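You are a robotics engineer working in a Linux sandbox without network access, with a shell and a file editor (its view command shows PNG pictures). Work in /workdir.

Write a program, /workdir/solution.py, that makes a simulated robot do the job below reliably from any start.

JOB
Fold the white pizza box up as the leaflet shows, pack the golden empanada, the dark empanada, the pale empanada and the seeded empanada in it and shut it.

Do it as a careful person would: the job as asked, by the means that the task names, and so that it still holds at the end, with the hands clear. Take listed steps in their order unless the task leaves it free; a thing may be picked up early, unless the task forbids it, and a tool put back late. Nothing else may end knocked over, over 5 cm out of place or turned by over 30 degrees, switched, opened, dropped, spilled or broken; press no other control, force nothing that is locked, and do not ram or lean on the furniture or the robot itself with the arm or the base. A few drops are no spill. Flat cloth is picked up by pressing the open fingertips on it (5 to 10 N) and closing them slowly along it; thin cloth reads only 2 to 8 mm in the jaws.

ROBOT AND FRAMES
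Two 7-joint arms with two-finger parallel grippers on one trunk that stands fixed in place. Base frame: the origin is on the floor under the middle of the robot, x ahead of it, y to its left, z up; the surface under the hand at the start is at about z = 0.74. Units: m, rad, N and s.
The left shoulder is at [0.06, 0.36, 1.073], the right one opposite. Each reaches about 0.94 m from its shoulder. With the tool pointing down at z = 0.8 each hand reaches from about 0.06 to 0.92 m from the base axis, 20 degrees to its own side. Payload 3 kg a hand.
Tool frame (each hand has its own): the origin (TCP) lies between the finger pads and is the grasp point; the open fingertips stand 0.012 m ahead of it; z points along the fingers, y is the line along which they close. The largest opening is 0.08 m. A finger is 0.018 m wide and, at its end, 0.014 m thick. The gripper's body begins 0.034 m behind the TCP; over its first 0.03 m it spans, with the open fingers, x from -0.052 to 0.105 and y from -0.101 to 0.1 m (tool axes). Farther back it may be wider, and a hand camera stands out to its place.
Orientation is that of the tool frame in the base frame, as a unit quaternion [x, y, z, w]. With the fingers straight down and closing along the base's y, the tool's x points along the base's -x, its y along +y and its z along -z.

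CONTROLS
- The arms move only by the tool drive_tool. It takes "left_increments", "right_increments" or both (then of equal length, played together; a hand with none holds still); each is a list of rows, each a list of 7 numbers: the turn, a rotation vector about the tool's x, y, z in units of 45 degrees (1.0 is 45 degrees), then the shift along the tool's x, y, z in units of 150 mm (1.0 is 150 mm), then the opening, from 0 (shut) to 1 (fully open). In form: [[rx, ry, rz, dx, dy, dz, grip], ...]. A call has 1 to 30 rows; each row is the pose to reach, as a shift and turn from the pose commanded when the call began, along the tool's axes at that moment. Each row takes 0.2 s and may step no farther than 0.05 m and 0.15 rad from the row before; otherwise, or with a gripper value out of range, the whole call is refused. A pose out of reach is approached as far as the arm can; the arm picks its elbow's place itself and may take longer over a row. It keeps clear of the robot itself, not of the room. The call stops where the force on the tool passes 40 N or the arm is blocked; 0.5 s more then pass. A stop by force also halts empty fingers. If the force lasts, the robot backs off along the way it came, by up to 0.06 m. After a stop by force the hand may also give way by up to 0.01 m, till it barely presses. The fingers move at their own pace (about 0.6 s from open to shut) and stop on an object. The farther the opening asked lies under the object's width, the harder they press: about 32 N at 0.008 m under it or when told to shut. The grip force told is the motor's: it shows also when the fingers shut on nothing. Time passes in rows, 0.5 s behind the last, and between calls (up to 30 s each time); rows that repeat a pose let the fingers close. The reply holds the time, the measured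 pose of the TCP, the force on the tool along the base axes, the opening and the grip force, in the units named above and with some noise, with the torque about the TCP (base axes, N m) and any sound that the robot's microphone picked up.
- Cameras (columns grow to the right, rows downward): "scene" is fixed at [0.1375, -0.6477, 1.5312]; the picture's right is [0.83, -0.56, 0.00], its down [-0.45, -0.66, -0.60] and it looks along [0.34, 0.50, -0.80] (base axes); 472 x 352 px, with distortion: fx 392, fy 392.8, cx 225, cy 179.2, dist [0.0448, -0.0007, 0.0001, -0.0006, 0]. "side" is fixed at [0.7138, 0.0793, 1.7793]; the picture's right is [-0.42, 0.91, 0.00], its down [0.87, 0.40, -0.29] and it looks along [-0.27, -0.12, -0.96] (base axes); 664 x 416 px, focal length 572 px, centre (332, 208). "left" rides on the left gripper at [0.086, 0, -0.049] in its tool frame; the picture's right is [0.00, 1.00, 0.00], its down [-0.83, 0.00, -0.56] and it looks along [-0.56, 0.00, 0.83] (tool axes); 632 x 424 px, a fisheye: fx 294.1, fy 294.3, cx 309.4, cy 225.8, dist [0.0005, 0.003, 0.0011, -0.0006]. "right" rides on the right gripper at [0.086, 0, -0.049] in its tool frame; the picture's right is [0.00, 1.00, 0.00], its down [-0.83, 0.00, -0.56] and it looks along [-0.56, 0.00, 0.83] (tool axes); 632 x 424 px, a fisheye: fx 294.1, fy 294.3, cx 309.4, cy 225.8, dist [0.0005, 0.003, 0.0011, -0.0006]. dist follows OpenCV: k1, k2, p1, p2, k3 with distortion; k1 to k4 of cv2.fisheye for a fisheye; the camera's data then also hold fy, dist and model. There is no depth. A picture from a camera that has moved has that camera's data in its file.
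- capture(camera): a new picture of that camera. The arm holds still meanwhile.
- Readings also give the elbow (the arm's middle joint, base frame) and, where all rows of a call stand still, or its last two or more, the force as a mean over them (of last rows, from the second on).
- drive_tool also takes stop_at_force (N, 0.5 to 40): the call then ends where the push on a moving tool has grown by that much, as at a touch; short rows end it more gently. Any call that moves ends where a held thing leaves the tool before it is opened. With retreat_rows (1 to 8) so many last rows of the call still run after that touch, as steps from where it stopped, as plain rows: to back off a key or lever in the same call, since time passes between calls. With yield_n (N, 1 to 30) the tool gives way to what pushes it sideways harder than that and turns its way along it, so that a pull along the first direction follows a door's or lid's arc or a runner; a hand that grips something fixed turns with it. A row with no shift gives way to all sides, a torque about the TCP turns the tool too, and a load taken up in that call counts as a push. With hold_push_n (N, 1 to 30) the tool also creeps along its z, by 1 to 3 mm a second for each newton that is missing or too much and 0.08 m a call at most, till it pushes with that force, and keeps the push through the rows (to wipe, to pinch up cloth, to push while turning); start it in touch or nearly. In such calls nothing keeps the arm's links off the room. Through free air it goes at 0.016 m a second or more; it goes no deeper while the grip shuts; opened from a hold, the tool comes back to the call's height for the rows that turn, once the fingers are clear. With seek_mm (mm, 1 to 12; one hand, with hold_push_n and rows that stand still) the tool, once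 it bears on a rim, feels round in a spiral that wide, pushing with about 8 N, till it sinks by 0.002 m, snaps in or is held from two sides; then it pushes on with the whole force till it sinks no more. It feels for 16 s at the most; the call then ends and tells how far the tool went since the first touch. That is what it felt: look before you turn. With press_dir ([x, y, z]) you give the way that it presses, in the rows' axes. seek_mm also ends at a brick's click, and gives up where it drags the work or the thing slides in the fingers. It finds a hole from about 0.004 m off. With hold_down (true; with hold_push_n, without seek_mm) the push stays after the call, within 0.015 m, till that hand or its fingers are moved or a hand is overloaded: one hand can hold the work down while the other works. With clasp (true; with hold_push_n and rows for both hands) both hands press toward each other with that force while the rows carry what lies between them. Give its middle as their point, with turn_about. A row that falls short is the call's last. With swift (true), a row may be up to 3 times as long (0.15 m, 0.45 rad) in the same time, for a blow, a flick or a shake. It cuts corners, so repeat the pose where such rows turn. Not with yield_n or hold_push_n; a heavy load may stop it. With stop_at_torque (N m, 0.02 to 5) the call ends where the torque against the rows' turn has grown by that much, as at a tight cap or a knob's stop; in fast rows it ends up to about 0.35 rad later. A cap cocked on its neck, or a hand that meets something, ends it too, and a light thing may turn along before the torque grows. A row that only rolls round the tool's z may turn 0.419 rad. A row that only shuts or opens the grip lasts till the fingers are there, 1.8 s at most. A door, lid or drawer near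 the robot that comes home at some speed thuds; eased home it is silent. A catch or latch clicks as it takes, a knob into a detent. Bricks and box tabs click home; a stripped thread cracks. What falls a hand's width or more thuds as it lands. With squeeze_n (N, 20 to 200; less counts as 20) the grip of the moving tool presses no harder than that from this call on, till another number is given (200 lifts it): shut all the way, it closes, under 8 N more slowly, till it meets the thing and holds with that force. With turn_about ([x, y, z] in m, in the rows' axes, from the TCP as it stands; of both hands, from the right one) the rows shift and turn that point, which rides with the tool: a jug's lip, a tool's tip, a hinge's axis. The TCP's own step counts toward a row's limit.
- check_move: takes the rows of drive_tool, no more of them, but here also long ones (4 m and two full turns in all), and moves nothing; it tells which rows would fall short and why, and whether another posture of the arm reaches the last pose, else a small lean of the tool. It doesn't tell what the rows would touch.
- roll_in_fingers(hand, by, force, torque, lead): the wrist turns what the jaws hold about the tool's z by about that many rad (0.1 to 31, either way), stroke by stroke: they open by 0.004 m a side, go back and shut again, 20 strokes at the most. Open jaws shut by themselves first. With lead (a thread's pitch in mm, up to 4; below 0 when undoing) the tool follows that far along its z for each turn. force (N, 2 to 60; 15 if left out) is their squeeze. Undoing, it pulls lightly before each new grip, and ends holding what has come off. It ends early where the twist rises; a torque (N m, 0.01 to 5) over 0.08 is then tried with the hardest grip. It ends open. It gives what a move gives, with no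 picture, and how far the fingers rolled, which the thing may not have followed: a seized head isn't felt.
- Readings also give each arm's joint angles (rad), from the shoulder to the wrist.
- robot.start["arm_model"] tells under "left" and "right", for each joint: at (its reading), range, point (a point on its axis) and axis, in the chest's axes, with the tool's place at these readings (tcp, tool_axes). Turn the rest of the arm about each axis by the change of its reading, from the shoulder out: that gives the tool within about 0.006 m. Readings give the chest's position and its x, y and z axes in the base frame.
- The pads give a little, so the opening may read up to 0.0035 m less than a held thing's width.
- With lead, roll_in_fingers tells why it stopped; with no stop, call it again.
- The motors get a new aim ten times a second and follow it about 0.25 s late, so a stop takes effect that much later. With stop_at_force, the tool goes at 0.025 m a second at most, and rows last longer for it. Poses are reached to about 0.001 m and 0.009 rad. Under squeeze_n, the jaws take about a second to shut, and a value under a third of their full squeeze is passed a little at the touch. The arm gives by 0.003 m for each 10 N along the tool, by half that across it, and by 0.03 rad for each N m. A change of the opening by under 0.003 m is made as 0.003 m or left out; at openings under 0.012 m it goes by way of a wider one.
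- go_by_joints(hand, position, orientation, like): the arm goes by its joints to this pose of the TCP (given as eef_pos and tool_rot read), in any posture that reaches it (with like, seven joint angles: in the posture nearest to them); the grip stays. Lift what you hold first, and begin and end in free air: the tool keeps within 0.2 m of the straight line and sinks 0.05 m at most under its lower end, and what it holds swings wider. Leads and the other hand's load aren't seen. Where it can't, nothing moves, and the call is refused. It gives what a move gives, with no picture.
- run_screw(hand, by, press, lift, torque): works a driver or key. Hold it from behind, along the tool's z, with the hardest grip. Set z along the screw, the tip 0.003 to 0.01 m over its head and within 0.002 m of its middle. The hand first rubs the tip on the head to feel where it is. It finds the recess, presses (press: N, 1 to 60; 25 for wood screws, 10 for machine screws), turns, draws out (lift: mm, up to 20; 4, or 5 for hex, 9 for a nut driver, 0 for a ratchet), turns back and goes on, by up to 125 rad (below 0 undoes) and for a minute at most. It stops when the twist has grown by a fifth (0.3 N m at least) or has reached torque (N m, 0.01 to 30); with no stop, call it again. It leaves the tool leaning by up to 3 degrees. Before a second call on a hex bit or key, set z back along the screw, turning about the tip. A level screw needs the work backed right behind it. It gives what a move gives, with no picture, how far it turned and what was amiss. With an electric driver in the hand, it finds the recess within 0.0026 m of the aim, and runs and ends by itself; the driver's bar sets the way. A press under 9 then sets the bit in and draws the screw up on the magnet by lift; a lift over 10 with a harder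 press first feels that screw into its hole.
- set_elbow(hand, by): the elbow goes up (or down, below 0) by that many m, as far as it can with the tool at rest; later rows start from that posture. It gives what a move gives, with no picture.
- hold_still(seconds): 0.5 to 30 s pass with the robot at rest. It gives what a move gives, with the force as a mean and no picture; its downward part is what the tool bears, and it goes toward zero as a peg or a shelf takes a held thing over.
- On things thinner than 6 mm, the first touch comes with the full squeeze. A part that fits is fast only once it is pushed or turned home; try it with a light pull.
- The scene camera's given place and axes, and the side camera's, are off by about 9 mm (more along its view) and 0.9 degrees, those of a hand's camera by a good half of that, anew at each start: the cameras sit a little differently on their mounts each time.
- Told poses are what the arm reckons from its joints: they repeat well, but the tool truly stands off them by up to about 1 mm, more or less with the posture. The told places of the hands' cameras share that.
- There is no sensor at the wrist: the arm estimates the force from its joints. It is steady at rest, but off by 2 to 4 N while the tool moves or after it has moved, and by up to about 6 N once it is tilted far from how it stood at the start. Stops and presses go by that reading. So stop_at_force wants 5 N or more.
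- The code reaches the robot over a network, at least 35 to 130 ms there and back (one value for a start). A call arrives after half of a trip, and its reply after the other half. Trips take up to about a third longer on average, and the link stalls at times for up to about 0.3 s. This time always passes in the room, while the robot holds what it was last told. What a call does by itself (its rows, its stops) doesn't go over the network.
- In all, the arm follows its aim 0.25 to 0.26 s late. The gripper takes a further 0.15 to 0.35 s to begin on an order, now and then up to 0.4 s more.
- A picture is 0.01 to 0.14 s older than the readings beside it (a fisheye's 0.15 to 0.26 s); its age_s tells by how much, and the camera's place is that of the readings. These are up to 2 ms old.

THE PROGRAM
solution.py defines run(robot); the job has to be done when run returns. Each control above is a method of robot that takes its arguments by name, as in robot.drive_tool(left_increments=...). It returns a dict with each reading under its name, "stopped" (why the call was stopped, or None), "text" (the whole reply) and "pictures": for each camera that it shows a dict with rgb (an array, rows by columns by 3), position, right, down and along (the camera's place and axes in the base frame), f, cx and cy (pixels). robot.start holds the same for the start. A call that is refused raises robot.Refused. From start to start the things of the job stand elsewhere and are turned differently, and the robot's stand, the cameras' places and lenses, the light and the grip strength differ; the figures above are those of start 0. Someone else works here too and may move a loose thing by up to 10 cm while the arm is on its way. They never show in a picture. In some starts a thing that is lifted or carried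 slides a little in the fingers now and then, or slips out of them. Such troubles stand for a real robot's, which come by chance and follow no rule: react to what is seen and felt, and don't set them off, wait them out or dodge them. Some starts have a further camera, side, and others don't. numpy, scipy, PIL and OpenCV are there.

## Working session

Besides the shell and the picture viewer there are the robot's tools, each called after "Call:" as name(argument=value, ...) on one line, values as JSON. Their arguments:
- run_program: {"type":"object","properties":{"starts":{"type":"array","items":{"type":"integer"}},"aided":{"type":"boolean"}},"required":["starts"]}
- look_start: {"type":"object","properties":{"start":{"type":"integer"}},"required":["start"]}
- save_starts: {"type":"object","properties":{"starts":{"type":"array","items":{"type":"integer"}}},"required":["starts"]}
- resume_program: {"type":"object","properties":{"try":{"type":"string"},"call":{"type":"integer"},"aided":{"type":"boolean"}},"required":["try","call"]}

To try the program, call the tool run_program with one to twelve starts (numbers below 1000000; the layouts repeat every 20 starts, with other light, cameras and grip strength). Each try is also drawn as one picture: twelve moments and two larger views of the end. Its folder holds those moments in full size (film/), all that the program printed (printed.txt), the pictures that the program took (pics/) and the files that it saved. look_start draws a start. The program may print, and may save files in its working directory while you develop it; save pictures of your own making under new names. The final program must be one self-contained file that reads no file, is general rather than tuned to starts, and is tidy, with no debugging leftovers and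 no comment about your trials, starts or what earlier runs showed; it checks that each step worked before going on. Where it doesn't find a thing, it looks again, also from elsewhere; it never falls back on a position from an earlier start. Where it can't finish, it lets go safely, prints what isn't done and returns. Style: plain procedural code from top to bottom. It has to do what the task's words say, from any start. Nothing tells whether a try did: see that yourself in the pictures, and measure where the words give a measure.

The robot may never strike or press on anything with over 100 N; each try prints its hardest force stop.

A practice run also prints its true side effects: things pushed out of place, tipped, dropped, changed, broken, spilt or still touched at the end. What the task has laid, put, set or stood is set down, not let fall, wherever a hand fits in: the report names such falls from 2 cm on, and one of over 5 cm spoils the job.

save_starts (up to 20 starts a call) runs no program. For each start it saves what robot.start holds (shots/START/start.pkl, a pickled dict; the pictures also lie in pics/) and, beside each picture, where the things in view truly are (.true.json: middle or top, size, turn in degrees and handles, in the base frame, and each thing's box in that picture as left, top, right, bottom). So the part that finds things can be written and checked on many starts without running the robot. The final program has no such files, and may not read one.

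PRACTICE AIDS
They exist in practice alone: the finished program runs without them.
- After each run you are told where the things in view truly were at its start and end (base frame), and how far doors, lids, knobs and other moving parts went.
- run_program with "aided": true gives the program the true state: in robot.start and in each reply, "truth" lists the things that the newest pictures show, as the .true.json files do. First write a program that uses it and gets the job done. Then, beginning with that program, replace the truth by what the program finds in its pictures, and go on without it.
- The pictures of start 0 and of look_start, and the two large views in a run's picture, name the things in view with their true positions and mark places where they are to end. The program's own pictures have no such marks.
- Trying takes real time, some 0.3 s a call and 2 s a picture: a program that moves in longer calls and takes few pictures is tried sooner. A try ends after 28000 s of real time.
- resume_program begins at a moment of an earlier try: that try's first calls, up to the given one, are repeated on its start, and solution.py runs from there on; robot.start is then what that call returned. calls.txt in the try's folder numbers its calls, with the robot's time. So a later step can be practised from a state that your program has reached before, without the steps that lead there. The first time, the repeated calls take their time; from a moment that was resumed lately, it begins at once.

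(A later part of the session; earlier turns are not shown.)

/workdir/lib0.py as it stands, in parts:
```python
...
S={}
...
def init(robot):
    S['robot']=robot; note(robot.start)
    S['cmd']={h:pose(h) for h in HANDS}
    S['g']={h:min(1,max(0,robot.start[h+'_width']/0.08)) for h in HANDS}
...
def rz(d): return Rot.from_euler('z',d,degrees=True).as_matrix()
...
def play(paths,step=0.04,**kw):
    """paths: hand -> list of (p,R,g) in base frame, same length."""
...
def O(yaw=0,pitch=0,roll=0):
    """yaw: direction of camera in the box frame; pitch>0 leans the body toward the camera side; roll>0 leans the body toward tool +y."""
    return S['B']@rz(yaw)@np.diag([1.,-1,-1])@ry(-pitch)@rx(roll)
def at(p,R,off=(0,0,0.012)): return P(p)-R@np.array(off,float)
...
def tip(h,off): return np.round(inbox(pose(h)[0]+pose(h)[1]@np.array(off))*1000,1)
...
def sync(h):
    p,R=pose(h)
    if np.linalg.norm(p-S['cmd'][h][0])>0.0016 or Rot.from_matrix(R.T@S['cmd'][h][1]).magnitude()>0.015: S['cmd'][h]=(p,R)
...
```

View /workdir/v/a.png

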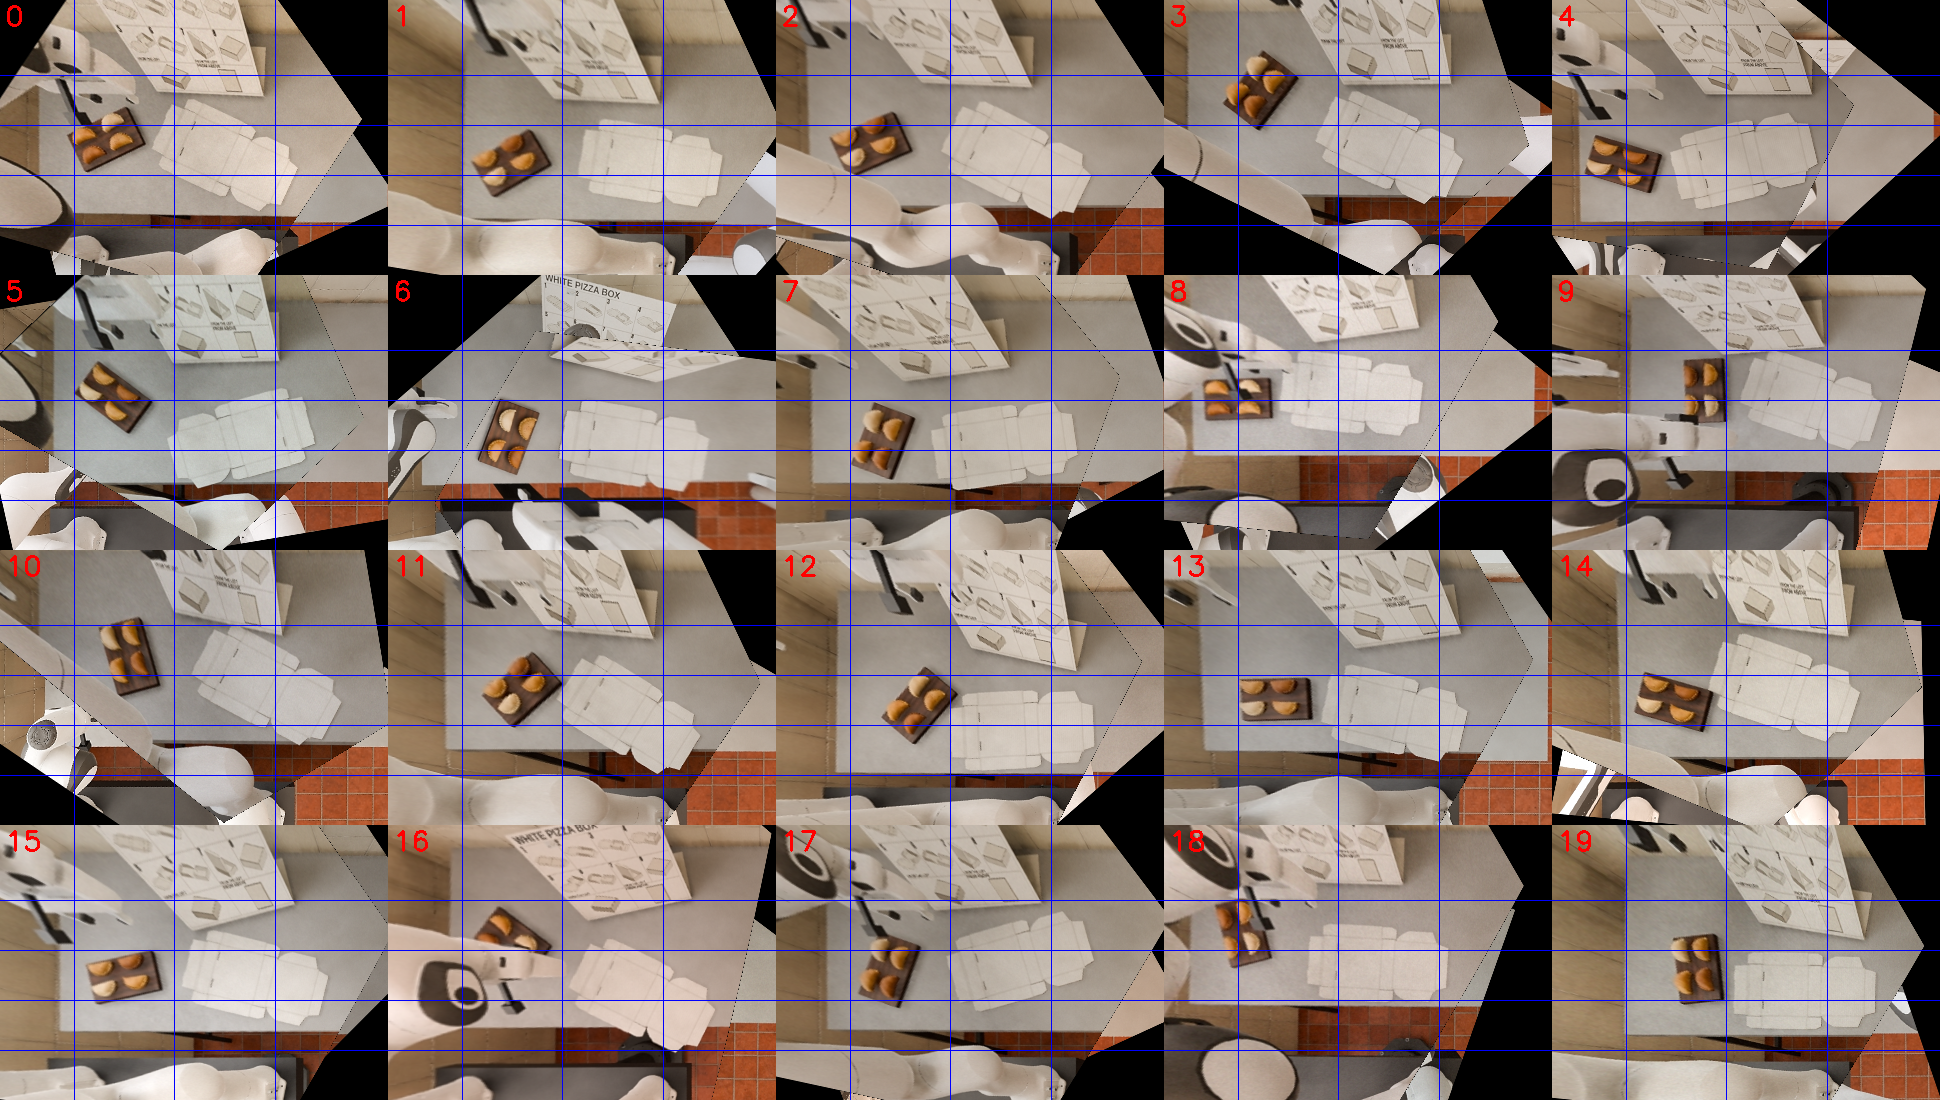

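```bash
cd /workdir; ls; echo ----; cat lib0.py; echo ----; cat exp.py; echo ----; cat dv.py
```

```text
dv.py
exp.py
lib0.py
pics
runs
shots
solution.py
start0
v
----
import numpy as np, cv2, pickle
from scipy.spatial.transform import Rotation as Rot
np.set_printoptions(precision=4,suppress=True,linewidth=200)
S={}
HANDS=('left','right')
def note(r):
    S['r']=r
    return r
def pose(h):
    r=S['r']; return np.array(r[h+'_eef_pos']),Rot.from_quat(r[h+'_tool_rot']).as_matrix()
def init(robot):
    S['robot']=robot; note(robot.start)
    S['cmd']={h:pose(h) for h in HANDS}
    S['g']={h:min(1,max(0,robot.start[h+'_width']/0.08)) for h in HANDS}
def frame(z,x):
    z=np.array(z,float); z/=np.linalg.norm(z); x=np.array(x,float); x-=z*(x@z); x/=np.linalg.norm(x)
    return np.c_[x,np.cross(z,x),z]
def rz(d): return Rot.from_euler('z',d,degrees=True).as_matrix()
def rx(d): return Rot.from_euler('x',d,degrees=True).as_matrix()
def ry(d): return Rot.from_euler('y',d,degrees=True).as_matrix()
def play(paths,step=0.04,**kw):
    """paths: hand -> list of (p,R,g) in base frame, same length."""
    dense={h:[] for h in paths}
    cur={h:S['cmd'][h]+(S['g'][h],) for h in paths}
    for i in range(len(next(iter(paths.values())))):
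        n=1; tg={}
        for h in paths:
            p,R,g=paths[h][i]; p0,R0,g0=cur[h]
            p=p0 if p is None else np.array(p,float); R=R0 if R is None else R; g=g0 if g is None else g
            tg[h]=(p,R,g)
            n=max(n,np.ceil(np.linalg.norm(p-p0)/step-1e-6),np.ceil(Rot.from_matrix(R0.T@R).magnitude()/0.14))
        for h in paths:
            p,R,g=tg[h]; p0,R0,g0=cur[h]; rv=Rot.from_matrix(R0.T@R).as_rotvec()
            for k in range(1,int(n)+1):
                dense[h].append((p0+(p-p0)*k/n,R0@Rot.from_rotvec(rv*k/n).as_matrix(),g))
            cur[h]=tg[h]
    N=len(next(iter(dense.values())))
    for a in range(0,N,30):
        args={}
        for h in paths:
            p0,R0=S['cmd'][h]
            args[h+'_increments']=[[float(v) for v in list(Rot.from_matrix(R0.T@R).as_rotvec()/(np.pi/4))+list(R0.T@(p-p0)/0.15)+[g]] for p,R,g in dense[h][a:a+30]]
        r=note(S['robot'].drive_tool(**args,**kw))
        for h in paths:
            p,R,g=dense[h][a:a+30][-1]
            S['g'][h]=g
            S['cmd'][h]=(p,R) if not (r['stopped'] or 'out of reach' in r['text'] or 'hold_push_n' in kw or 'yield_n' in kw) else pose(h)
        extra=[l for l in r['text'].split('\n') if not l.startswith(('time','left_','right_','chest','left joints','right joints','stops so far'))]
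        if extra: print('   !',' '.join(extra).replace('out of reach, approached as far as the arm can','OOR')[:170])
        if r['stopped']: break
    return r
def goto(h,p=None,R=None,g=None,**kw): return play({h:[(p,R,g)]},**kw)
def things(cam=None):
    r=S['robot'].capture(camera=cam) if cam else S['r']
    return {t['name'].replace('white pizza box','').strip() or 'box':t for t in r['truth']}
def setbox(T=None):
    T=T or things()
    b=T['box']; a=np.radians(b['yaw']); c=np.array(b['centre'][:2])
    M={'front wall':(0,-.0916),'right side':(.1015,0),'left side':(-.1015,0),'back wall':(0,.0916)}
    A=[(0,0)]+[M[k] for k in M if k in T]; Q=[c]+[T[k]['pivot'][:2] for k in M if k in T]
    A=np.array(A,float);Q=np.array(Q); A0=A-A.mean(0);Q0=Q-Q.mean(0)
    if len(A)>=4: a=np.arctan2((A0[:,0]*Q0[:,1]-A0[:,1]*Q0[:,0]).sum(),(A0*Q0).sum())
    B=rz(np.degrees(a)); c=Q.mean(0)-B[:2,:2]@A.mean(0)
    S['B']=B; S['c']=np.r_[c,0.74]
def P(x,y=None,z=None):
    return S['c']+S['B']@np.array(x if y is None else [x,y,z],float)
def inbox(p): return S['B'].T@(np.array(p)-S['c'])
def O(yaw=0,pitch=0,roll=0):
    """yaw: direction of camera in the box frame; pitch>0 leans the body toward the camera side; roll>0 leans the body toward tool +y."""
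    return S['B']@rz(yaw)@np.diag([1.,-1,-1])@ry(-pitch)@rx(roll)
def at(p,R,off=(0,0,0.012)): return P(p)-R@np.array(off,float)
SH={'left side':'LS','right side':'RS','left front ear':'LF','right front ear':'RF','left back ear':'LB','right back ear':'RB','front wall':'F','wall top':'T','inner wall':'I','back wall':'Bk','lid':'Lid','left lid wing':'LW','right lid wing':'RW','lid flap':'Fl'}
def show(tag='',cam=None,hands=HANDS):
    T=things(cam); r=S['r']
    s=' '.join(f"{SH[k]}={T[k]['now']:.0f}" for k in SH if k in T and abs(T[k]['now'])>0.9)
    b=T.get('box'); bs=''
    if b: bs=f"box{np.round(inbox(b['centre'])*1000).astype(int)} y{b['yaw']:.0f} t{b['tilt']}"
    hs=' '.join(f"{h[0].upper()}{np.round(inbox(pose(h)[0]+pose(h)[1][:,2]*0.012)*1000,1)}f{np.round(S['B'].T@r[h+'_ft_force']).astype(int)}" for h in hands)
    print(tag,s,bs,hs)
def settle(h,p,R,off,tol=0.0002):
    goto(h,at(p,R,off),R,step=0.004)
    for k in range(3):
        e=at(p,R,off)+R@np.array(off)-(pose(h)[0]+pose(h)[1]@np.array(off))
        if abs(e[2])<tol: break
        goto(h,S['cmd'][h][0]+[0,0,e[2]])
def tip(h,off): return np.round(inbox(pose(h)[0]+pose(h)[1]@np.array(off))*1000,1)
def shift(h,d,**kw): return goto(h,S['cmd'][h][0]+S['B']@np.array(d,float),**kw)
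def wait(s): return note(S['robot'].hold_still(seconds=s))
def sync(h):
    p,R=pose(h)
    if np.linalg.norm(p-S['cmd'][h][0])>0.0016 or Rot.from_matrix(R.T@S['cmd'][h][1]).magnitude()>0.015: S['cmd'][h]=(p,R)
def free(h,p=None,R=None,g=None,**kw):
    r=goto(h,p,R,g,**kw); sync(h); return r
def hold(h,p,R,off,F=18,g=None,z=0.003):
    free(h,at((p[0],p[1],z+0.004),R,off),R,g)
    f0=S['r'][h+'_ft_force'][2]
    goto(h,at((p[0],p[1],z-0.8*F/2800),R,off),step=0.003)
    for k in range(3):
        e=F-(S['r'][h+'_ft_force'][2]-f0)
        if abs(e)<3: break
        shift(h,(0,0,-e/3500))
def up(h,dz=0.02):
    shift(h,(0,0,dz)); sync(h)
----
def run(robot):
    init(robot)
    setbox(things('scene'))
    Lh=('left',)
    y=-0.03
    RH=O(-90,-40); oh=(-0.009,0,0.012)
    up('right'); sync('left')
    hold('right',(-0.06,0.0),RH,oh,20)
    show('hold')
    R=O(0,25); off=(-0.009,0,0.012)
    goto('left',at((0.19,y,0.06),R,off),R,0)
    def arc(t,L=0.036):
        t=np.radians(t); return at((0.1015+L*np.cos(t)+0.0015*np.sin(t),y,0.0015+L*np.sin(t)-0.0015*np.cos(t)),R,off)
    goto('left',at((0.17,y,0.01),R,off))
    goto('left',at((0.145,y,0.01),R,off),step=0.005)
    play({'left':[(arc(t),None,None) for t in (20,30,40)]})
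    R=O(0,10)
    for a,w in ((140,0),(140,3),(140,6),(140,12),(140,25),(140,30),(140,30)):
        play({'left':[(arc(t),R,None) for t in np.arange(50,a+1,10)]})
        if w: wait(w)
        show(f'{a} {w}',hands=Lh)
        play({'left':[(arc(t),R,None) for t in np.arange(a,49,-10)]}); show('  rel',hands=())
    wait(30); show('  30s',hands=()); wait(30); show('  30s',hands=()); wait(30); show('  30s',hands=())
----
import numpy as np, cv2, pickle, json
from scipy.spatial.transform import Rotation as Rot
np.set_printoptions(precision=4,suppress=True,linewidth=200)
def project(pic,P):
    d=np.asarray(P,float)-np.array(pic['position'])
    x,y,z=d@np.array(pic['right']),d@np.array(pic['down']),d@np.array(pic['along'])
    k=pic.get('dist')
    if pic.get('model')=='fisheye':
        r=np.hypot(x,y)+1e-12; t=np.arctan2(r,z); t2=t*t
        s=t*(1+t2*(k[0]+t2*(k[1]+t2*(k[2]+t2*k[3]))))/r
        u,v=x*s,y*s
    else:
        u,v=x/z,y/z
        if k is not None:
            r2=u*u+v*v; s=1+r2*(k[0]+r2*(k[1]+r2*k[4]))
            u,v=u*s+2*k[2]*u*v+k[3]*(r2+2*u*u),v*s+k[2]*(r2+2*v*v)+2*k[3]*u*v
    return np.stack([pic['cx']+pic['f']*u,pic['cy']+pic.get('fy',pic['f'])*v],-1)
def loadpic(path):
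    p=json.load(open(path[:-4]+'.json')); p['rgb']=cv2.imread(path)[:,:,::-1].copy(); return p
```

View /workdir/start0/pics/000_scene.png

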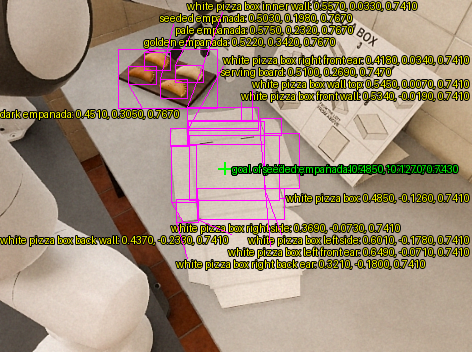

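```bash
cd /workdir; ls shots/0 shots/0/pics v | head -60; python3 - <<'E'
import json,glob,pickle,numpy as np
np.set_printoptions(precision=3,suppress=True,linewidth=200)
for s in range(20):
    T={}
    for f in glob.glob(f'shots/{s}/pics/*.true.json'):
        d=json.load(open(f)); d=d if isinstance(d,list) else d.get('things',d)
        for t in d: T[t['name']]=t
    o=[]
    for k in ('white pizza box','serving board','leaflet'):
        t=[T[n] for n in T if n==k or (k=='leaflet' and 'leaflet' in n)]
        o.append(f"{np.array(t[0]['centre'][:2])} {t[0].get('yaw',0):5.0f}" if t else '-')
    print(s,*o,sep=' | ')
print([n for n in T])
st=pickle.load(open('shots/0/start.pkl','rb'))
print(st['arm_model']['left'])
E
```

```text
shots/0:
pics
start.pkl

shots/0/pics:
000_left.json
000_left.png
000_left.true.json
000_right.json
000_right.png
000_right.true.json
000_scene.json
000_scene.png
000_scene.true.json
000_side.json
000_side.png
000_side.true.json

v:
a.png
scenes.png
0 | [ 0.485 -0.126]   156 | [0.51  0.269]  -154 | -
1 | [ 0.455 -0.273]   171 | [0.438 0.192]    31 | [ 0.791 -0.179]   -92
2 | [ 0.474 -0.227]   153 | [0.499 0.252]    23 | [ 0.826 -0.155]   -92
3 | [ 0.532 -0.13 ]   156 | [0.718 0.297]  -127 | [ 0.846 -0.231]   -89
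4 | [0.442 0.016]  -167 | [0.445 0.411]   -17 | -
5 | [ 0.459 -0.329]    15 | [0.604 0.247]   -37 | [ 0.838 -0.196]   -89
6 | [ 0.429 -0.177]   170 | [0.461 0.234]  -111 | [ 0.812 -0.162]  -104
7 | [ 0.409 -0.141]  -172 | [0.431 0.252]  -111 | -
8 | [0.622 0.034]   173 | [0.594 0.403]  -178 | -
9 | [ 0.634 -0.238]   162 | [0.648 0.12 ]    93 | -
10 | [ 0.563 -0.308]   153 | [0.628 0.142]   -74 | [ 0.855 -0.249]  -102
11 | [ 0.493 -0.208]   148 | [0.55  0.135]    42 | [ 0.871 -0.171]   -95
12 | [ 0.387 -0.203]  -177 | [0.481 0.112]  -130 | [ 0.759 -0.309]  -102
13 | [ 0.435 -0.142]   167 | [0.47 0.24]     2 | -
14 | [ 0.554 -0.168]   161 | [0.475 0.178]   -16 | -
15 | [ 0.495 -0.256]   166 | [0.481 0.179]    13 | -
16 | [ 0.476 -0.249]   154 | [0.656 0.187]   143 | -
17 | [ 0.524 -0.198]  -164 | [0.503 0.238]  -109 | -
18 | [ 0.542 -0.082]   177 | [0.661 0.375]   105 | -
19 | [ 0.445 -0.238]   179 | [0.527 0.096]   -83 | [ 0.777 -0.36 ]   -99
['white pizza box', 'golden empanada', 'white pizza box inside', 'dark empanada', 'pale empanada', 'seeded empanada', 'leaflet', 'white pizza box left back ear', 'serving board', 'white pizza box left side', 'white pizza box left lid wing', 'white pizza box back wall', 'white pizza box lid', 'white pizza box left front ear', 'white pizza box front wall', 'white pizza box right back ear']
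{'at': [0.08709, -0.42516, 0.10978, 2.559, 0.05463, 1.00583, 0.15952], 'range': [[-2.86234, 2.86234], [-1.72788, 1.72788], [-2.86234, 2.86234], [0.10472, 3.03687], [-2.86234, 2.86234], [-0.57596, 3.12414], [-3.64774, 2.07694]], 'point': [[0.06, 0.36, 0.0], [0.06, 0.36, 0.0], [-0.0698, 0.3713, 0.2879], [0.0038, 0.3558, 0.3217], [0.367, 0.2933, 0.1858], [0.367, 0.2933, 0.1858], [0.4539, 0.2794, 0.0788]], 'axis': [[0.0, 0.0, -1.0], [0.087, 0.9962, 0.0], [0.4108, -0.0359, -0.911], [0.1859, 0.9815, 0.0452], [-0.8341, 0.1334, 0.5352], [0.1573, 0.9876, -0.0009], [-0.0001, 0.0009, 1.0]], 'slides': [False, False, False, False, False, False, False], 'tcp': [0.4539, 0.2793, -0.0212], 'tool_axes': [[-1.0, -0.0016, -0.0001], [-0.0016, 1.0, -0.0009], [0.0001, -0.0009, -1.0]]}
```

```bash
cd /workdir; cat > kin.py <<'E'
import numpy as np, pickle
from scipy.spatial.transform import Rotation as Rot
np.set_printoptions(precision=3,suppress=True,linewidth=200)
ST=pickle.load(open('/workdir/shots/0/start.pkl','rb'))
CH=np.array([0,0,1.073])
def rv(v):
    t=np.linalg.norm(v)
    if t<1e-12: return np.eye(3)
    k=v/t; K=np.array([[0,-k[2],k[1]],[k[2],0,-k[0]],[-k[1],k[0],0]])
    return np.eye(3)+np.sin(t)*K+(1-np.cos(t))*K@K
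def logR(R):
    c=np.clip((np.trace(R)-1)/2,-1,1); t=np.arccos(c); v=np.array([R[2,1]-R[1,2],R[0,2]-R[2,0],R[1,0]-R[0,1]])
    if t>3.1: return Rot.from_matrix(R).as_rotvec()
    return v*(0.5 if t<1e-8 else t/(2*np.sin(t)))
M={h:{k:np.array(v,float) for k,v in ST['arm_model'][h].items()} for h in ('left','right')}
def fk(h,q):
    m=M[h]; R=np.eye(3); t=CH.copy(); pts=[]; ax=[]
    for i in range(7):
        a=m['axis'][i]/np.linalg.norm(m['axis'][i]); p=m['point'][i]
        pts.append(R@p+t); ax.append(R@a)
        Ri=rv(a*(q[i]-m['at'][i])); t=t+R@(p-Ri@p); R=R@Ri
    return R@m['tcp']+t, R@m['tool_axes'].T, np.array(pts), np.array(ax)
def ik(h,p,R,q=None,it=60):
    m=M[h]; lo,hi=m['range'].T; q=(m['at'] if q is None else q).copy()
    for k in range(it):
        p0,R0,pts,ax=fk(h,q); e=np.r_[p-p0,0.3*logR(R@R0.T)]
        J=np.r_[np.cross(ax,p0-pts).T,0.3*ax.T]
        Ji=J.T@np.linalg.inv(J@J.T+1e-4*np.eye(6))
        n=np.linalg.norm(e)
        g=0.004*(1/(q-lo+0.05)**2-1/(hi-q+0.05)**2); g[2]-=0.1*q[2]; g=np.clip(g,-.1,.1)
        dq=Ji@(e*min(1,0.08/(n+1e-9)))+((np.eye(7)-Ji@J)@g if k<it-6 else 0)
        q=np.clip(q+dq*min(1,0.3/(abs(dq).max()+1e-9)),lo,hi)
    p0,R0,_,_=fk(h,q); e=np.linalg.norm(np.r_[p-p0,0.3*logR(R@R0.T)])
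    return q,e,np.minimum(q-lo,hi-q)
def spheres(h,q,w=0.0):
    p,R,pts,ax=fk(h,q); out=[]
    def cap(a,b,r,n):
        for s in np.linspace(0,1,n): out.append(np.r_[a+(b-a)*s,r])
    cap(pts[0]-[0,0,.3],pts[0],.075,5); cap(pts[0],pts[2],.065,5); cap(pts[3]-.06*ax[3],pts[3]+.06*ax[3],.06,3)
    cap(pts[4]+.36*ax[4],pts[4]+.2*ax[4],.06,4); cap(pts[4]+.2*ax[4],pts[4],.055,5)
    cap(pts[5]-.06*ax[5],pts[5]+.06*ax[5],.05,4)
    cap(p-.10*R[:,2],p-.25*R[:,2],.048,6)
    T=lambda *v:p+R@np.array(v)
    cap(T(0,-.075,-.065),T(0,.075,-.065),.033,7); cap(T(-.035,0,-.065),T(-.035,0,-.09),.022,2); cap(T(.05,0,-.085),T(.09,0,-.07),.027,3)
    for s in (-1,1): cap(T(0,s*(w/2+.007),.004),T(0,s*(w/2+.013),-.025),.012,3)
    return np.array(out)
def gap(a,b):
    d=np.linalg.norm(a[:,None,:3]-b[None,:,:3],axis=2)-a[:,None,3]-b[None,:,3]
    i=np.unravel_index(d.argmin(),d.shape); return d.min(),i
E
python3 - <<'E'
import sys; sys.path.insert(0,'/workdir')
from kin import *
import re,glob
print(fk('left',M['left']['at'])[:2])
print(M['right']['range'].T, M['right']['at'])
E
grep -l "block\|robot itself\|meet" runs/*/printed.txt | head; grep -h "!" runs/*/printed.txt | cut -c1-200 | sort | uniq -c | sort -rn | head -20
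```

```text
(array([0.454, 0.279, 1.052]), array([[-1.   , -0.002,  0.   ],
       [-0.002,  1.   , -0.001],
       [-0.   , -0.001, -1.   ]]))
[[-2.862 -1.728 -2.862  0.105 -2.862 -0.576 -3.648]
 [ 2.862  1.728  2.862  3.037  2.862  3.124  2.077]] [ 0.511 -0.075  0.083  2.271  0.008  0.946  0.589]
runs/008_start1/printed.txt
     15    ! stops so far: 1, the hardest at 40 N
      3    ! ['right hand out of reach, approached as far as the arm can: row 1 (row 1: the arm would meet the other arm; short by 0.004 m and 0.0 rad)']
      1    ! stops so far: 1, the hardest at 40 N stopped in row 1 (right hand): the force on the tool passed its limit at 40 N (the readings are from after the stop); the commanded p
      1    ! stopped in row 8 (left hand): the force on the tool passed its limit at 40 N (the readings are from after the stop); the commanded pose is now the measured one
      1    ! stopped in row 3 (right hand): the force on the tool passed its limit at 40 N (the readings are from after the stop); the commanded pose is now the measured one
      1    ! stopped in row 3 (left hand): the force on the tool passed its limit at 40 N (the readings are from after the stop); the commanded pose is now the measured one
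      1    ! stopped in row 2 (right hand): the force on the tool passed its limit at 40 N (the readings are from after the stop); the commanded pose is now the measured one
      1    ! ['right hand out of reach, approached as far as the arm can: row 8 (row 8: joint 2, 4 at its end (1 is at the shoulder); short by 0.012 m and 0.0 rad)']
      1    ! ['right hand out of reach, approached as far as the arm can: row 16 (row 16: the arm would meet the other arm; short by 0.005 m and 0.0 rad)']
      1    ! ['right hand out of reach, approached as far as the arm can: row 15 (row 15: the arm would meet the other arm; short by 0.005 m and 0.0 rad)']
      1    ! ['right hand out of reach, approached as far as the arm can: row 13 (row 13: the arm would meet the other arm; short by 0.004 m and 0.0 rad)']
      1    ! ["stopped in row 8 (right hand): the force on the tool changed by as much as was asked; the commanded pose now lies on the row's line, as far along as the tool got"]
```

```bash
cd /workdir; cat > exp.py <<'E'
def run(robot):
    init(robot)
    S['B']=rz(180); S['c']=np.array([0.48,-0.05,0.74])
    out=[]
    for RL,RR,d in ((O(-90,0),O(90,0),(0,1,0)),(O(-90,0),O(-90,0),(0,1,0)),(O(0,0),O(0,0),(0,1,0)),(O(-90,20),O(0,0,-20),(0,1,0)),(O(-90,20),O(-90,-40),(0,1,0)),(O(-90,20),O(0,0,-20),(-.7,.7,0)),(O(-90,20),O(0,0,-20),(.7,.7,0)),(O(0,0,20),O(0,0,-20),(0,1,0))):
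        d=np.array(d,float); c=np.array([0,0,0.2])
        play({'left':[(at(c+[0,-.2,0],RL),RL,0)],'right':[(at(c+[0,.2,0],RR),RR,0)]}); sync('left'); sync('right')
        play({'left':[(at(c-.15*d,RL),RL,0)],'right':[(at(c+.15*d,RR),RR,0)]}); sync('left'); sync('right')
        play({'left':[(at(c-.02*d,RL),RL,0)],'right':[(at(c+.02*d,RR),RR,0)]},step=0.01); sync('left'); sync('right')
        print(tip('left',(0,0,.012)),tip('right',(0,0,.012)))
        out.append((S['r']['left_joint angles'],S['r']['right_joint angles']))
    pickle.dump(out,open('meet.pkl','wb'))
E
cat lib0.py exp.py > solution.py
```

```text
(no output)
```

Call:
run_program(starts=[18], aided=true)

```text
start 18: the program ran to its end; ended at 62 s after 24 calls; force stops 5, the hardest at 56 N; side effects: none; picture: runs/020_start18/film.png
truly, at the start (base frame, m): white pizza box middle [0.542, -0.082, 0.741], turned 177.0 degrees; golden empanada middle [0.73, 0.349, 0.767], turned -169.0 degrees; white pizza box inside top [0.542, -0.084, 0.743], turned 177.0 degrees; dark empanada middle [0.708, 0.426, 0.767], turned -162.0 degrees; pale empanada middle [0.613, 0.318, 0.767], turned -160.0 degrees; seeded empanada middle [0.594, 0.396, 0.767], turned -167.0 degrees; serving board middle [0.661, 0.375, 0.747], turned 105.0 degrees; white pizza box left side middle [0.669, -0.088, 0.741], turned to 0.0 degrees (shut 90.0, open 0.0); white pizza box back wall middle [0.537, -0.199, 0.741], turned to -0.0 degrees (shut 90.0, open 0.0); white pizza box left back ear middle [0.663, -0.205, 0.741], turned to 0.0 degrees (shut 90.0, open 0.0); white pizza box front wall middle [0.548, 0.035, 0.741], turned to -0.0 degrees (shut 90.0, open 0.0); white pizza box left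 front ear middle [0.675, 0.029, 0.741], turned to -0.0 degrees (shut 90.0, open 0.0); white pizza box wall top middle [0.549, 0.064, 0.741], turned to -0.0 degrees (shut 90.0, open 0.0); white pizza box right side middle [0.415, -0.076, 0.741], turned to 0.0 degrees (shut 90.0, open 0.0); white pizza box right back ear middle [0.41, -0.192, 0.741], turned to 0.0 degrees (shut 90.0, open 0.0); white pizza box inner wall middle [0.551, 0.092, 0.741], turned to -0.0 degrees (shut 90.0, open 0.0)
truly, at the end (base frame, m): white pizza box middle [0.542, -0.082, 0.741], turned 177.0 degrees; golden empanada middle [0.73, 0.349, 0.767], turned -169.0 degrees; white pizza box inside top [0.542, -0.084, 0.743], turned 177.0 degrees; dark empanada middle [0.708, 0.426, 0.767], turned -162.0 degrees; pale empanada middle [0.613, 0.318, 0.767], turned -160.0 degrees; seeded empanada middle [0.594, 0.396, 0.767], turned -167.0 degrees; white pizza box front wall middle [0.548, 0.035, 0.741], turned to -0.0 degrees (shut 90.0, open 0.0); white pizza box right front ear middle [0.421, 0.042, 0.741], turned to -0.0 degrees (shut 90.0, open 0.0); white pizza box wall top middle [0.549, 0.064, 0.741], turned to -0.0 degrees (shut 90.0, open 0.0); white pizza box right side middle [0.415, -0.076, 0.741], turned to 0.0 degrees (shut 90.0, open 0.0); white pizza box inner wall middle [0.551, 0.092, 0.741], turned to -0.0 degrees (shut 90.0, open 0.0); white pizza box back wall middle [0.537, -0.199, 0.741], turned to -0.0 degrees (shut 90.0, open 0.0); white pizza box right back ear middle [0.41, -0.192, 0.741], turned to 0.0 degrees (shut 90.0, open 0.0); white pizza box left front ear middle [0.675, 0.029, 0.741], turned to -0.0 degrees (shut 90.0, open 0.0); white pizza box left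 side middle [0.669, -0.088, 0.741], turned to 0.0 degrees (shut 90.0, open 0.0); white pizza box lid middle [0.531, -0.311, 0.741], turned to 0.0 degrees (shut 90.0, open 0.0)
truly, parts that move: white pizza box left side turns from 90 (shut) to 0 (open) degrees: 0 at the start, 0 to 0 on the way, 0 at the end; white pizza box back wall turns from 90 (shut) to 0 (open) degrees: -0 at the start, -0 to -0 on the way, -0 at the end; white pizza box left back ear turns from 90 (shut) to 0 (open) degrees: 0 at the start, 0 to 0 on the way, 0 at the end; white pizza box front wall turns from 90 (shut) to 0 (open) degrees: -0 at the start, -0 to -0 on the way, -0 at the end; white pizza box left front ear turns from 90 (shut) to 0 (open) degrees: -0 at the start, -0 to -0 on the way, -0 at the end; white pizza box wall top turns from 90 (shut) to 0 (open) degrees: -0 at the start, -0 to -0 on the way, -0 at the end; white pizza box right side turns from 90 (shut) to 0 (open) degrees: 0 at the start, 0 to 0 on the way, 0 at the end; white pizza box right back ear turns from 90 (shut) to 0 (open) degrees: 0 at the start, 0 to 0 on the way, 0 at the end
   ! stopped in row 12 (left hand): the arm was blocked (arm near the other arm); the commanded pose is now the measured one
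[  0.2 -53.3 199.1] [ -0.1  53.3 200.1]
   ! right hand OOR: row 9 (row 9: joint 7 at its end (1 is at the shoulder); short by 0.009 m and 0.0 rad)
[ -4.6 -69.5 198.7] [ -1.5  81.3 195.9]
   ! stopped in row 8 (right hand): the force on the tool passed its limit at 53 N (the readings are from after the stop) (hand on the other arm); the commanded pose is now th
[ -8.  -96.5 196.6] [ -4.4  94.2 198.1]
   ! stopped in row 13 (left hand): the force on the tool passed its limit at 54 N (the readings are from after the stop) (hand on the other arm); the commanded pose is now th
[ -7.3 -44.1 199.5] [ -3.9  46.3 199. ]
[  0.6 -19.7 199.4] [  0.8  20.  199.6]
   ! stopped in row 13 (left hand): the force on the tool passed its limit at 41 N (the readings are from after the stop); the commanded pose is now the measured one
[ 12.3 -23.3 198. ] [-25.2  28.1 200.8]
   ! stopped in row 13 (right hand): the force on the tool passed its limit at 40 N (the readings are from after the stop) (hand on the other arm); the commanded pose is now t
[-23.7 -23.6 198.8] [ 18.   25.3 202.1]
   ! stopped in row 11 (left hand): the force on the tool passed its limit at 56 N (the readings are from after the stop) (hand on the other arm); the commanded pose is now th
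[ -7.4 -68.4 198.1] [ -4.6  72.4 199.4]
```

```bash
cd /workdir; grep -c . runs/020_start18/printed.txt; head -3 runs/020_start18/printed.txt | cut -c1-170; python3 - <<'E'
import sys; sys.path.insert(0,'/workdir')
from kin import *
for a,b in pickle.load(open('runs/020_start18/meet.pkl','rb')):
    a=np.array(a);b=np.array(b)
    g,i=gap(spheres('left',a),spheres('right',b)); print(round(g,3),i,a,b)
E
```

```text
15
   ! stopped in row 12 (left hand): the arm was blocked (arm near the other arm); the commanded pose is now the measured one
[  0.2 -53.3 199.1] [ -0.1  53.3 200.1]
   ! right hand OOR: row 9 (row 9: joint 7 at its end (1 is at the shoulder); short by 0.009 m and 0.0 rad)
-0.018 (np.int64(39), np.int64(16)) [-0.374  0.361  1.108  2.175 -0.433  0.852 -0.562] [ 0.394  0.009  0.152  2.398  0.003  0.735 -1.021]
-0.014 (np.int64(39), np.int64(43)) [-0.466  0.312  1.145  2.243 -0.346  0.752 -0.665] [ 0.208 -0.024  0.278  2.454  0.091  0.695  2.   ]
-0.011 (np.int64(32), np.int64(38)) [-0.44   0.197  1.058  2.306 -0.157  0.689  0.744] [-0.176 -0.051  0.627  2.477  0.19   0.679  0.325]
-0.003 (np.int64(39), np.int64(38)) [-0.372  0.239  1.035  2.342  0.279  0.443 -1.178] [-0.049 -0.019  0.548  2.48   0.684  0.586 -0.04 ]
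-0.022 (np.int64(40), np.int64(43)) [-0.274  0.272  0.984  2.292  0.093  0.482 -0.983] [-0.03   0.016  0.52   2.471  1.169  0.648  1.089]
-0.009 (np.int64(37), np.int64(38)) [-0.374  0.239  1.1    2.398  0.23   0.319 -1.047] [0.021 0.058 0.482 2.395 0.646 0.592 0.031]
-0.018 (np.int64(47), np.int64(15)) [-0.447  0.435  1.114  2.241 -0.072  0.487 -0.941] [ 0.066 -0.058  0.51   2.525  0.768  0.532 -0.099]
-0.001 (np.int64(32), np.int64(38)) [-0.607  0.26   1.225  2.396  0.241  0.424  0.368] [ 0.016 -0.047  0.429  2.506  0.702  0.611 -0.089]
```

```bash
cd /workdir; cat >> kin.py <<'E'
def rz(d): return rv(np.array([0,0,np.radians(d)]))
def rx(d): return rv(np.array([np.radians(d),0,0]))
def ry(d): return rv(np.array([0,np.radians(d),0]))
def Ob(yaw=0,pitch=0,roll=0): return rz(yaw)@np.diag([1.,-1,-1])@ry(-pitch)@rx(roll)
def solve(h,box,p,Rb,off,q=None):
    B=rz(box[2]); R=B@Rb; P=np.array([box[0],box[1],.74])+B@np.array(p,float)-R@np.array(off,float)
    if q is None:
        q,_,_=ik(h,P+[0,0,.1],B@Ob(0 if abs(box[2]-180)<90 else 180),None,25)
        p0,R0,_,_=fk(h,q); v=logR(R@R0.T)
        q,_,_=ik(h,P+[0,0,.05],rv(v/2)@R0,q,12)
    return ik(h,P,R,q,35)
def check(box,A,Bs):
    """A=(hand,p,R,off,w); Bs list of the same for the other hand. returns min gap, max err, min margin"""
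    qa,ea,ma=solve(A[0],box,*A[1:4]); sa=spheres(A[0],qa,A[4]); g=1; e=ea; m=ma.min(); q=None; w=(A[0],ma.argmin()+1)
    for b in Bs:
        q,eb,mb=solve(b[0],box,*b[1:4],q); g=min(g,gap(sa,spheres(b[0],q,b[4]))[0]); e=max(e,eb)
        if mb.min()<m: m=mb.min(); w=(b[0],mb.argmin()+1)
    return f"{g*1000:4.0f}{'!' if e>.001 else ' '}{m:4.2f}{w[0][0]}{w[1]}"
E
cat > t1.py <<'E'
from kin import *
boxes=[(.54,-.08,177),(.48,-.15,180),(.48,-.28,180),(.42,-.28,180),(.42,-.28,160),(.52,-.28,160)]
print(boxes)
def side(s,hw,w,pw,hp,hr,yw,yh,xh,pad=False):
    # worker hw; sgn=-1 for left (leans to -Y)
    sg=-1 if hw=='left' else 1; hh='right' if hw=='left' else 'left'
    R=Ob(90*sg,pw); e=R[0,1]*-s  # tool y sign pointing inward
    off=(.009,e*(w/2+.014),.012) if not pad else (.009,-e*w/2,.012)
    W=[(hw,(s*u,sg*yw,z),R,off,w) for u,z in ((.153,0),(.10,.04),(.077,.028))]
    RH=Ob(0,hp,sg*hr)
    return (hh,(-s*xh,-sg*yh,.003),RH,(0,np.sign(sg*hr)*.014,.012),0),W
for name,a in dict(nearL_open=(1,'left',.08,0,0,20,.03,.02,.045),nearL_open_p20=(1,'left',.08,20,0,20,.03,.02,.045),nearL_closed_p20=(1,'left',0,20,0,20,.03,.02,.045),
    farL_open=(-1,'left',.08,0,0,20,.03,.02,.045),farL_closed=(-1,'left',0,0,0,20,.03,.02,.045),farL_closed_p20=(-1,'left',0,20,0,20,.03,.02,.045),farR_open=(-1,'right',.08,0,0,20,.03,.02,.045),farR_closed=(-1,'right',0,0,0,20,.03,.02,.045),farR_closed_p20=(-1,'right',0,20,0,20,.03,.02,.045),
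    nearR_open_p20=(1,'right',.08,20,0,20,.03,.02,.045)).items():
    A,W=side(*a); print(f'{name:18}',' | '.join(check(b,A,W) for b in boxes))
E
time python3 t1.py
```

```text
[(0.54, -0.08, 177), (0.48, -0.15, 180), (0.48, -0.28, 180), (0.42, -0.28, 180), (0.42, -0.28, 160), (0.52, -0.28, 160)]
nearL_open           -9 0.68l4 |  -18 0.72r4 |   -6 0.65r4 |   -5 0.50r4 |  -14 0.48r4 |  -19 0.70r4
nearL_open_p20       10 0.44l6 |   -1 0.44l6 |   10 0.65r4 |    8 0.50r4 |   -4 0.48r4 |   -3 0.70r4
nearL_closed_p20     -8 0.52l6 |  -22 0.51l6 |  -14 0.65r4 |  -20 0.50r4 |  -34 0.48r4 |  -24 0.70r4
farL_open            28!0.36l2 |  -11 0.35l2 |  -31!0.22l2 |  -39!0.15l2 |  -70!0.18l2 |  -64!0.21l2
farL_closed          -4 0.52l2 |  -47 0.53r4 |  -57!0.13l4 |  -57!0.30r4 |  -91!0.21l2 |  -76!0.11l4
farL_closed_p20      -4 0.61l2 |  -28 0.53r4 |  -18!0.30l2 |  -17 0.30r4 |  -49!0.28l2 |  -27!0.09l2
farR_open            20 0.72r2 |   13 0.70l6 |    5 0.80l2 |    5 0.65r4 |   17 0.59r4 |   16 0.74l2
farR_closed          -4 0.77l6 |   -5 0.70l6 |  -22 0.72r4 |  -21 0.52r4 |   -4 0.47r4 |   -4 0.74l2
farR_closed_p20      -4 0.77l6 |   -4 0.70l6 |   -4 0.76r4 |   -4 0.58r4 |   -4 0.51r4 |   -4 0.74l2
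nearR_open_p20       26 0.22r6 |   26 0.00r6 |   15!0.00r2 |  -23!0.00r1 |   35!0.00r1 |   26!0.00r6
real	0m4.024s
user	0m3.856s
sys	0m0.101s
```

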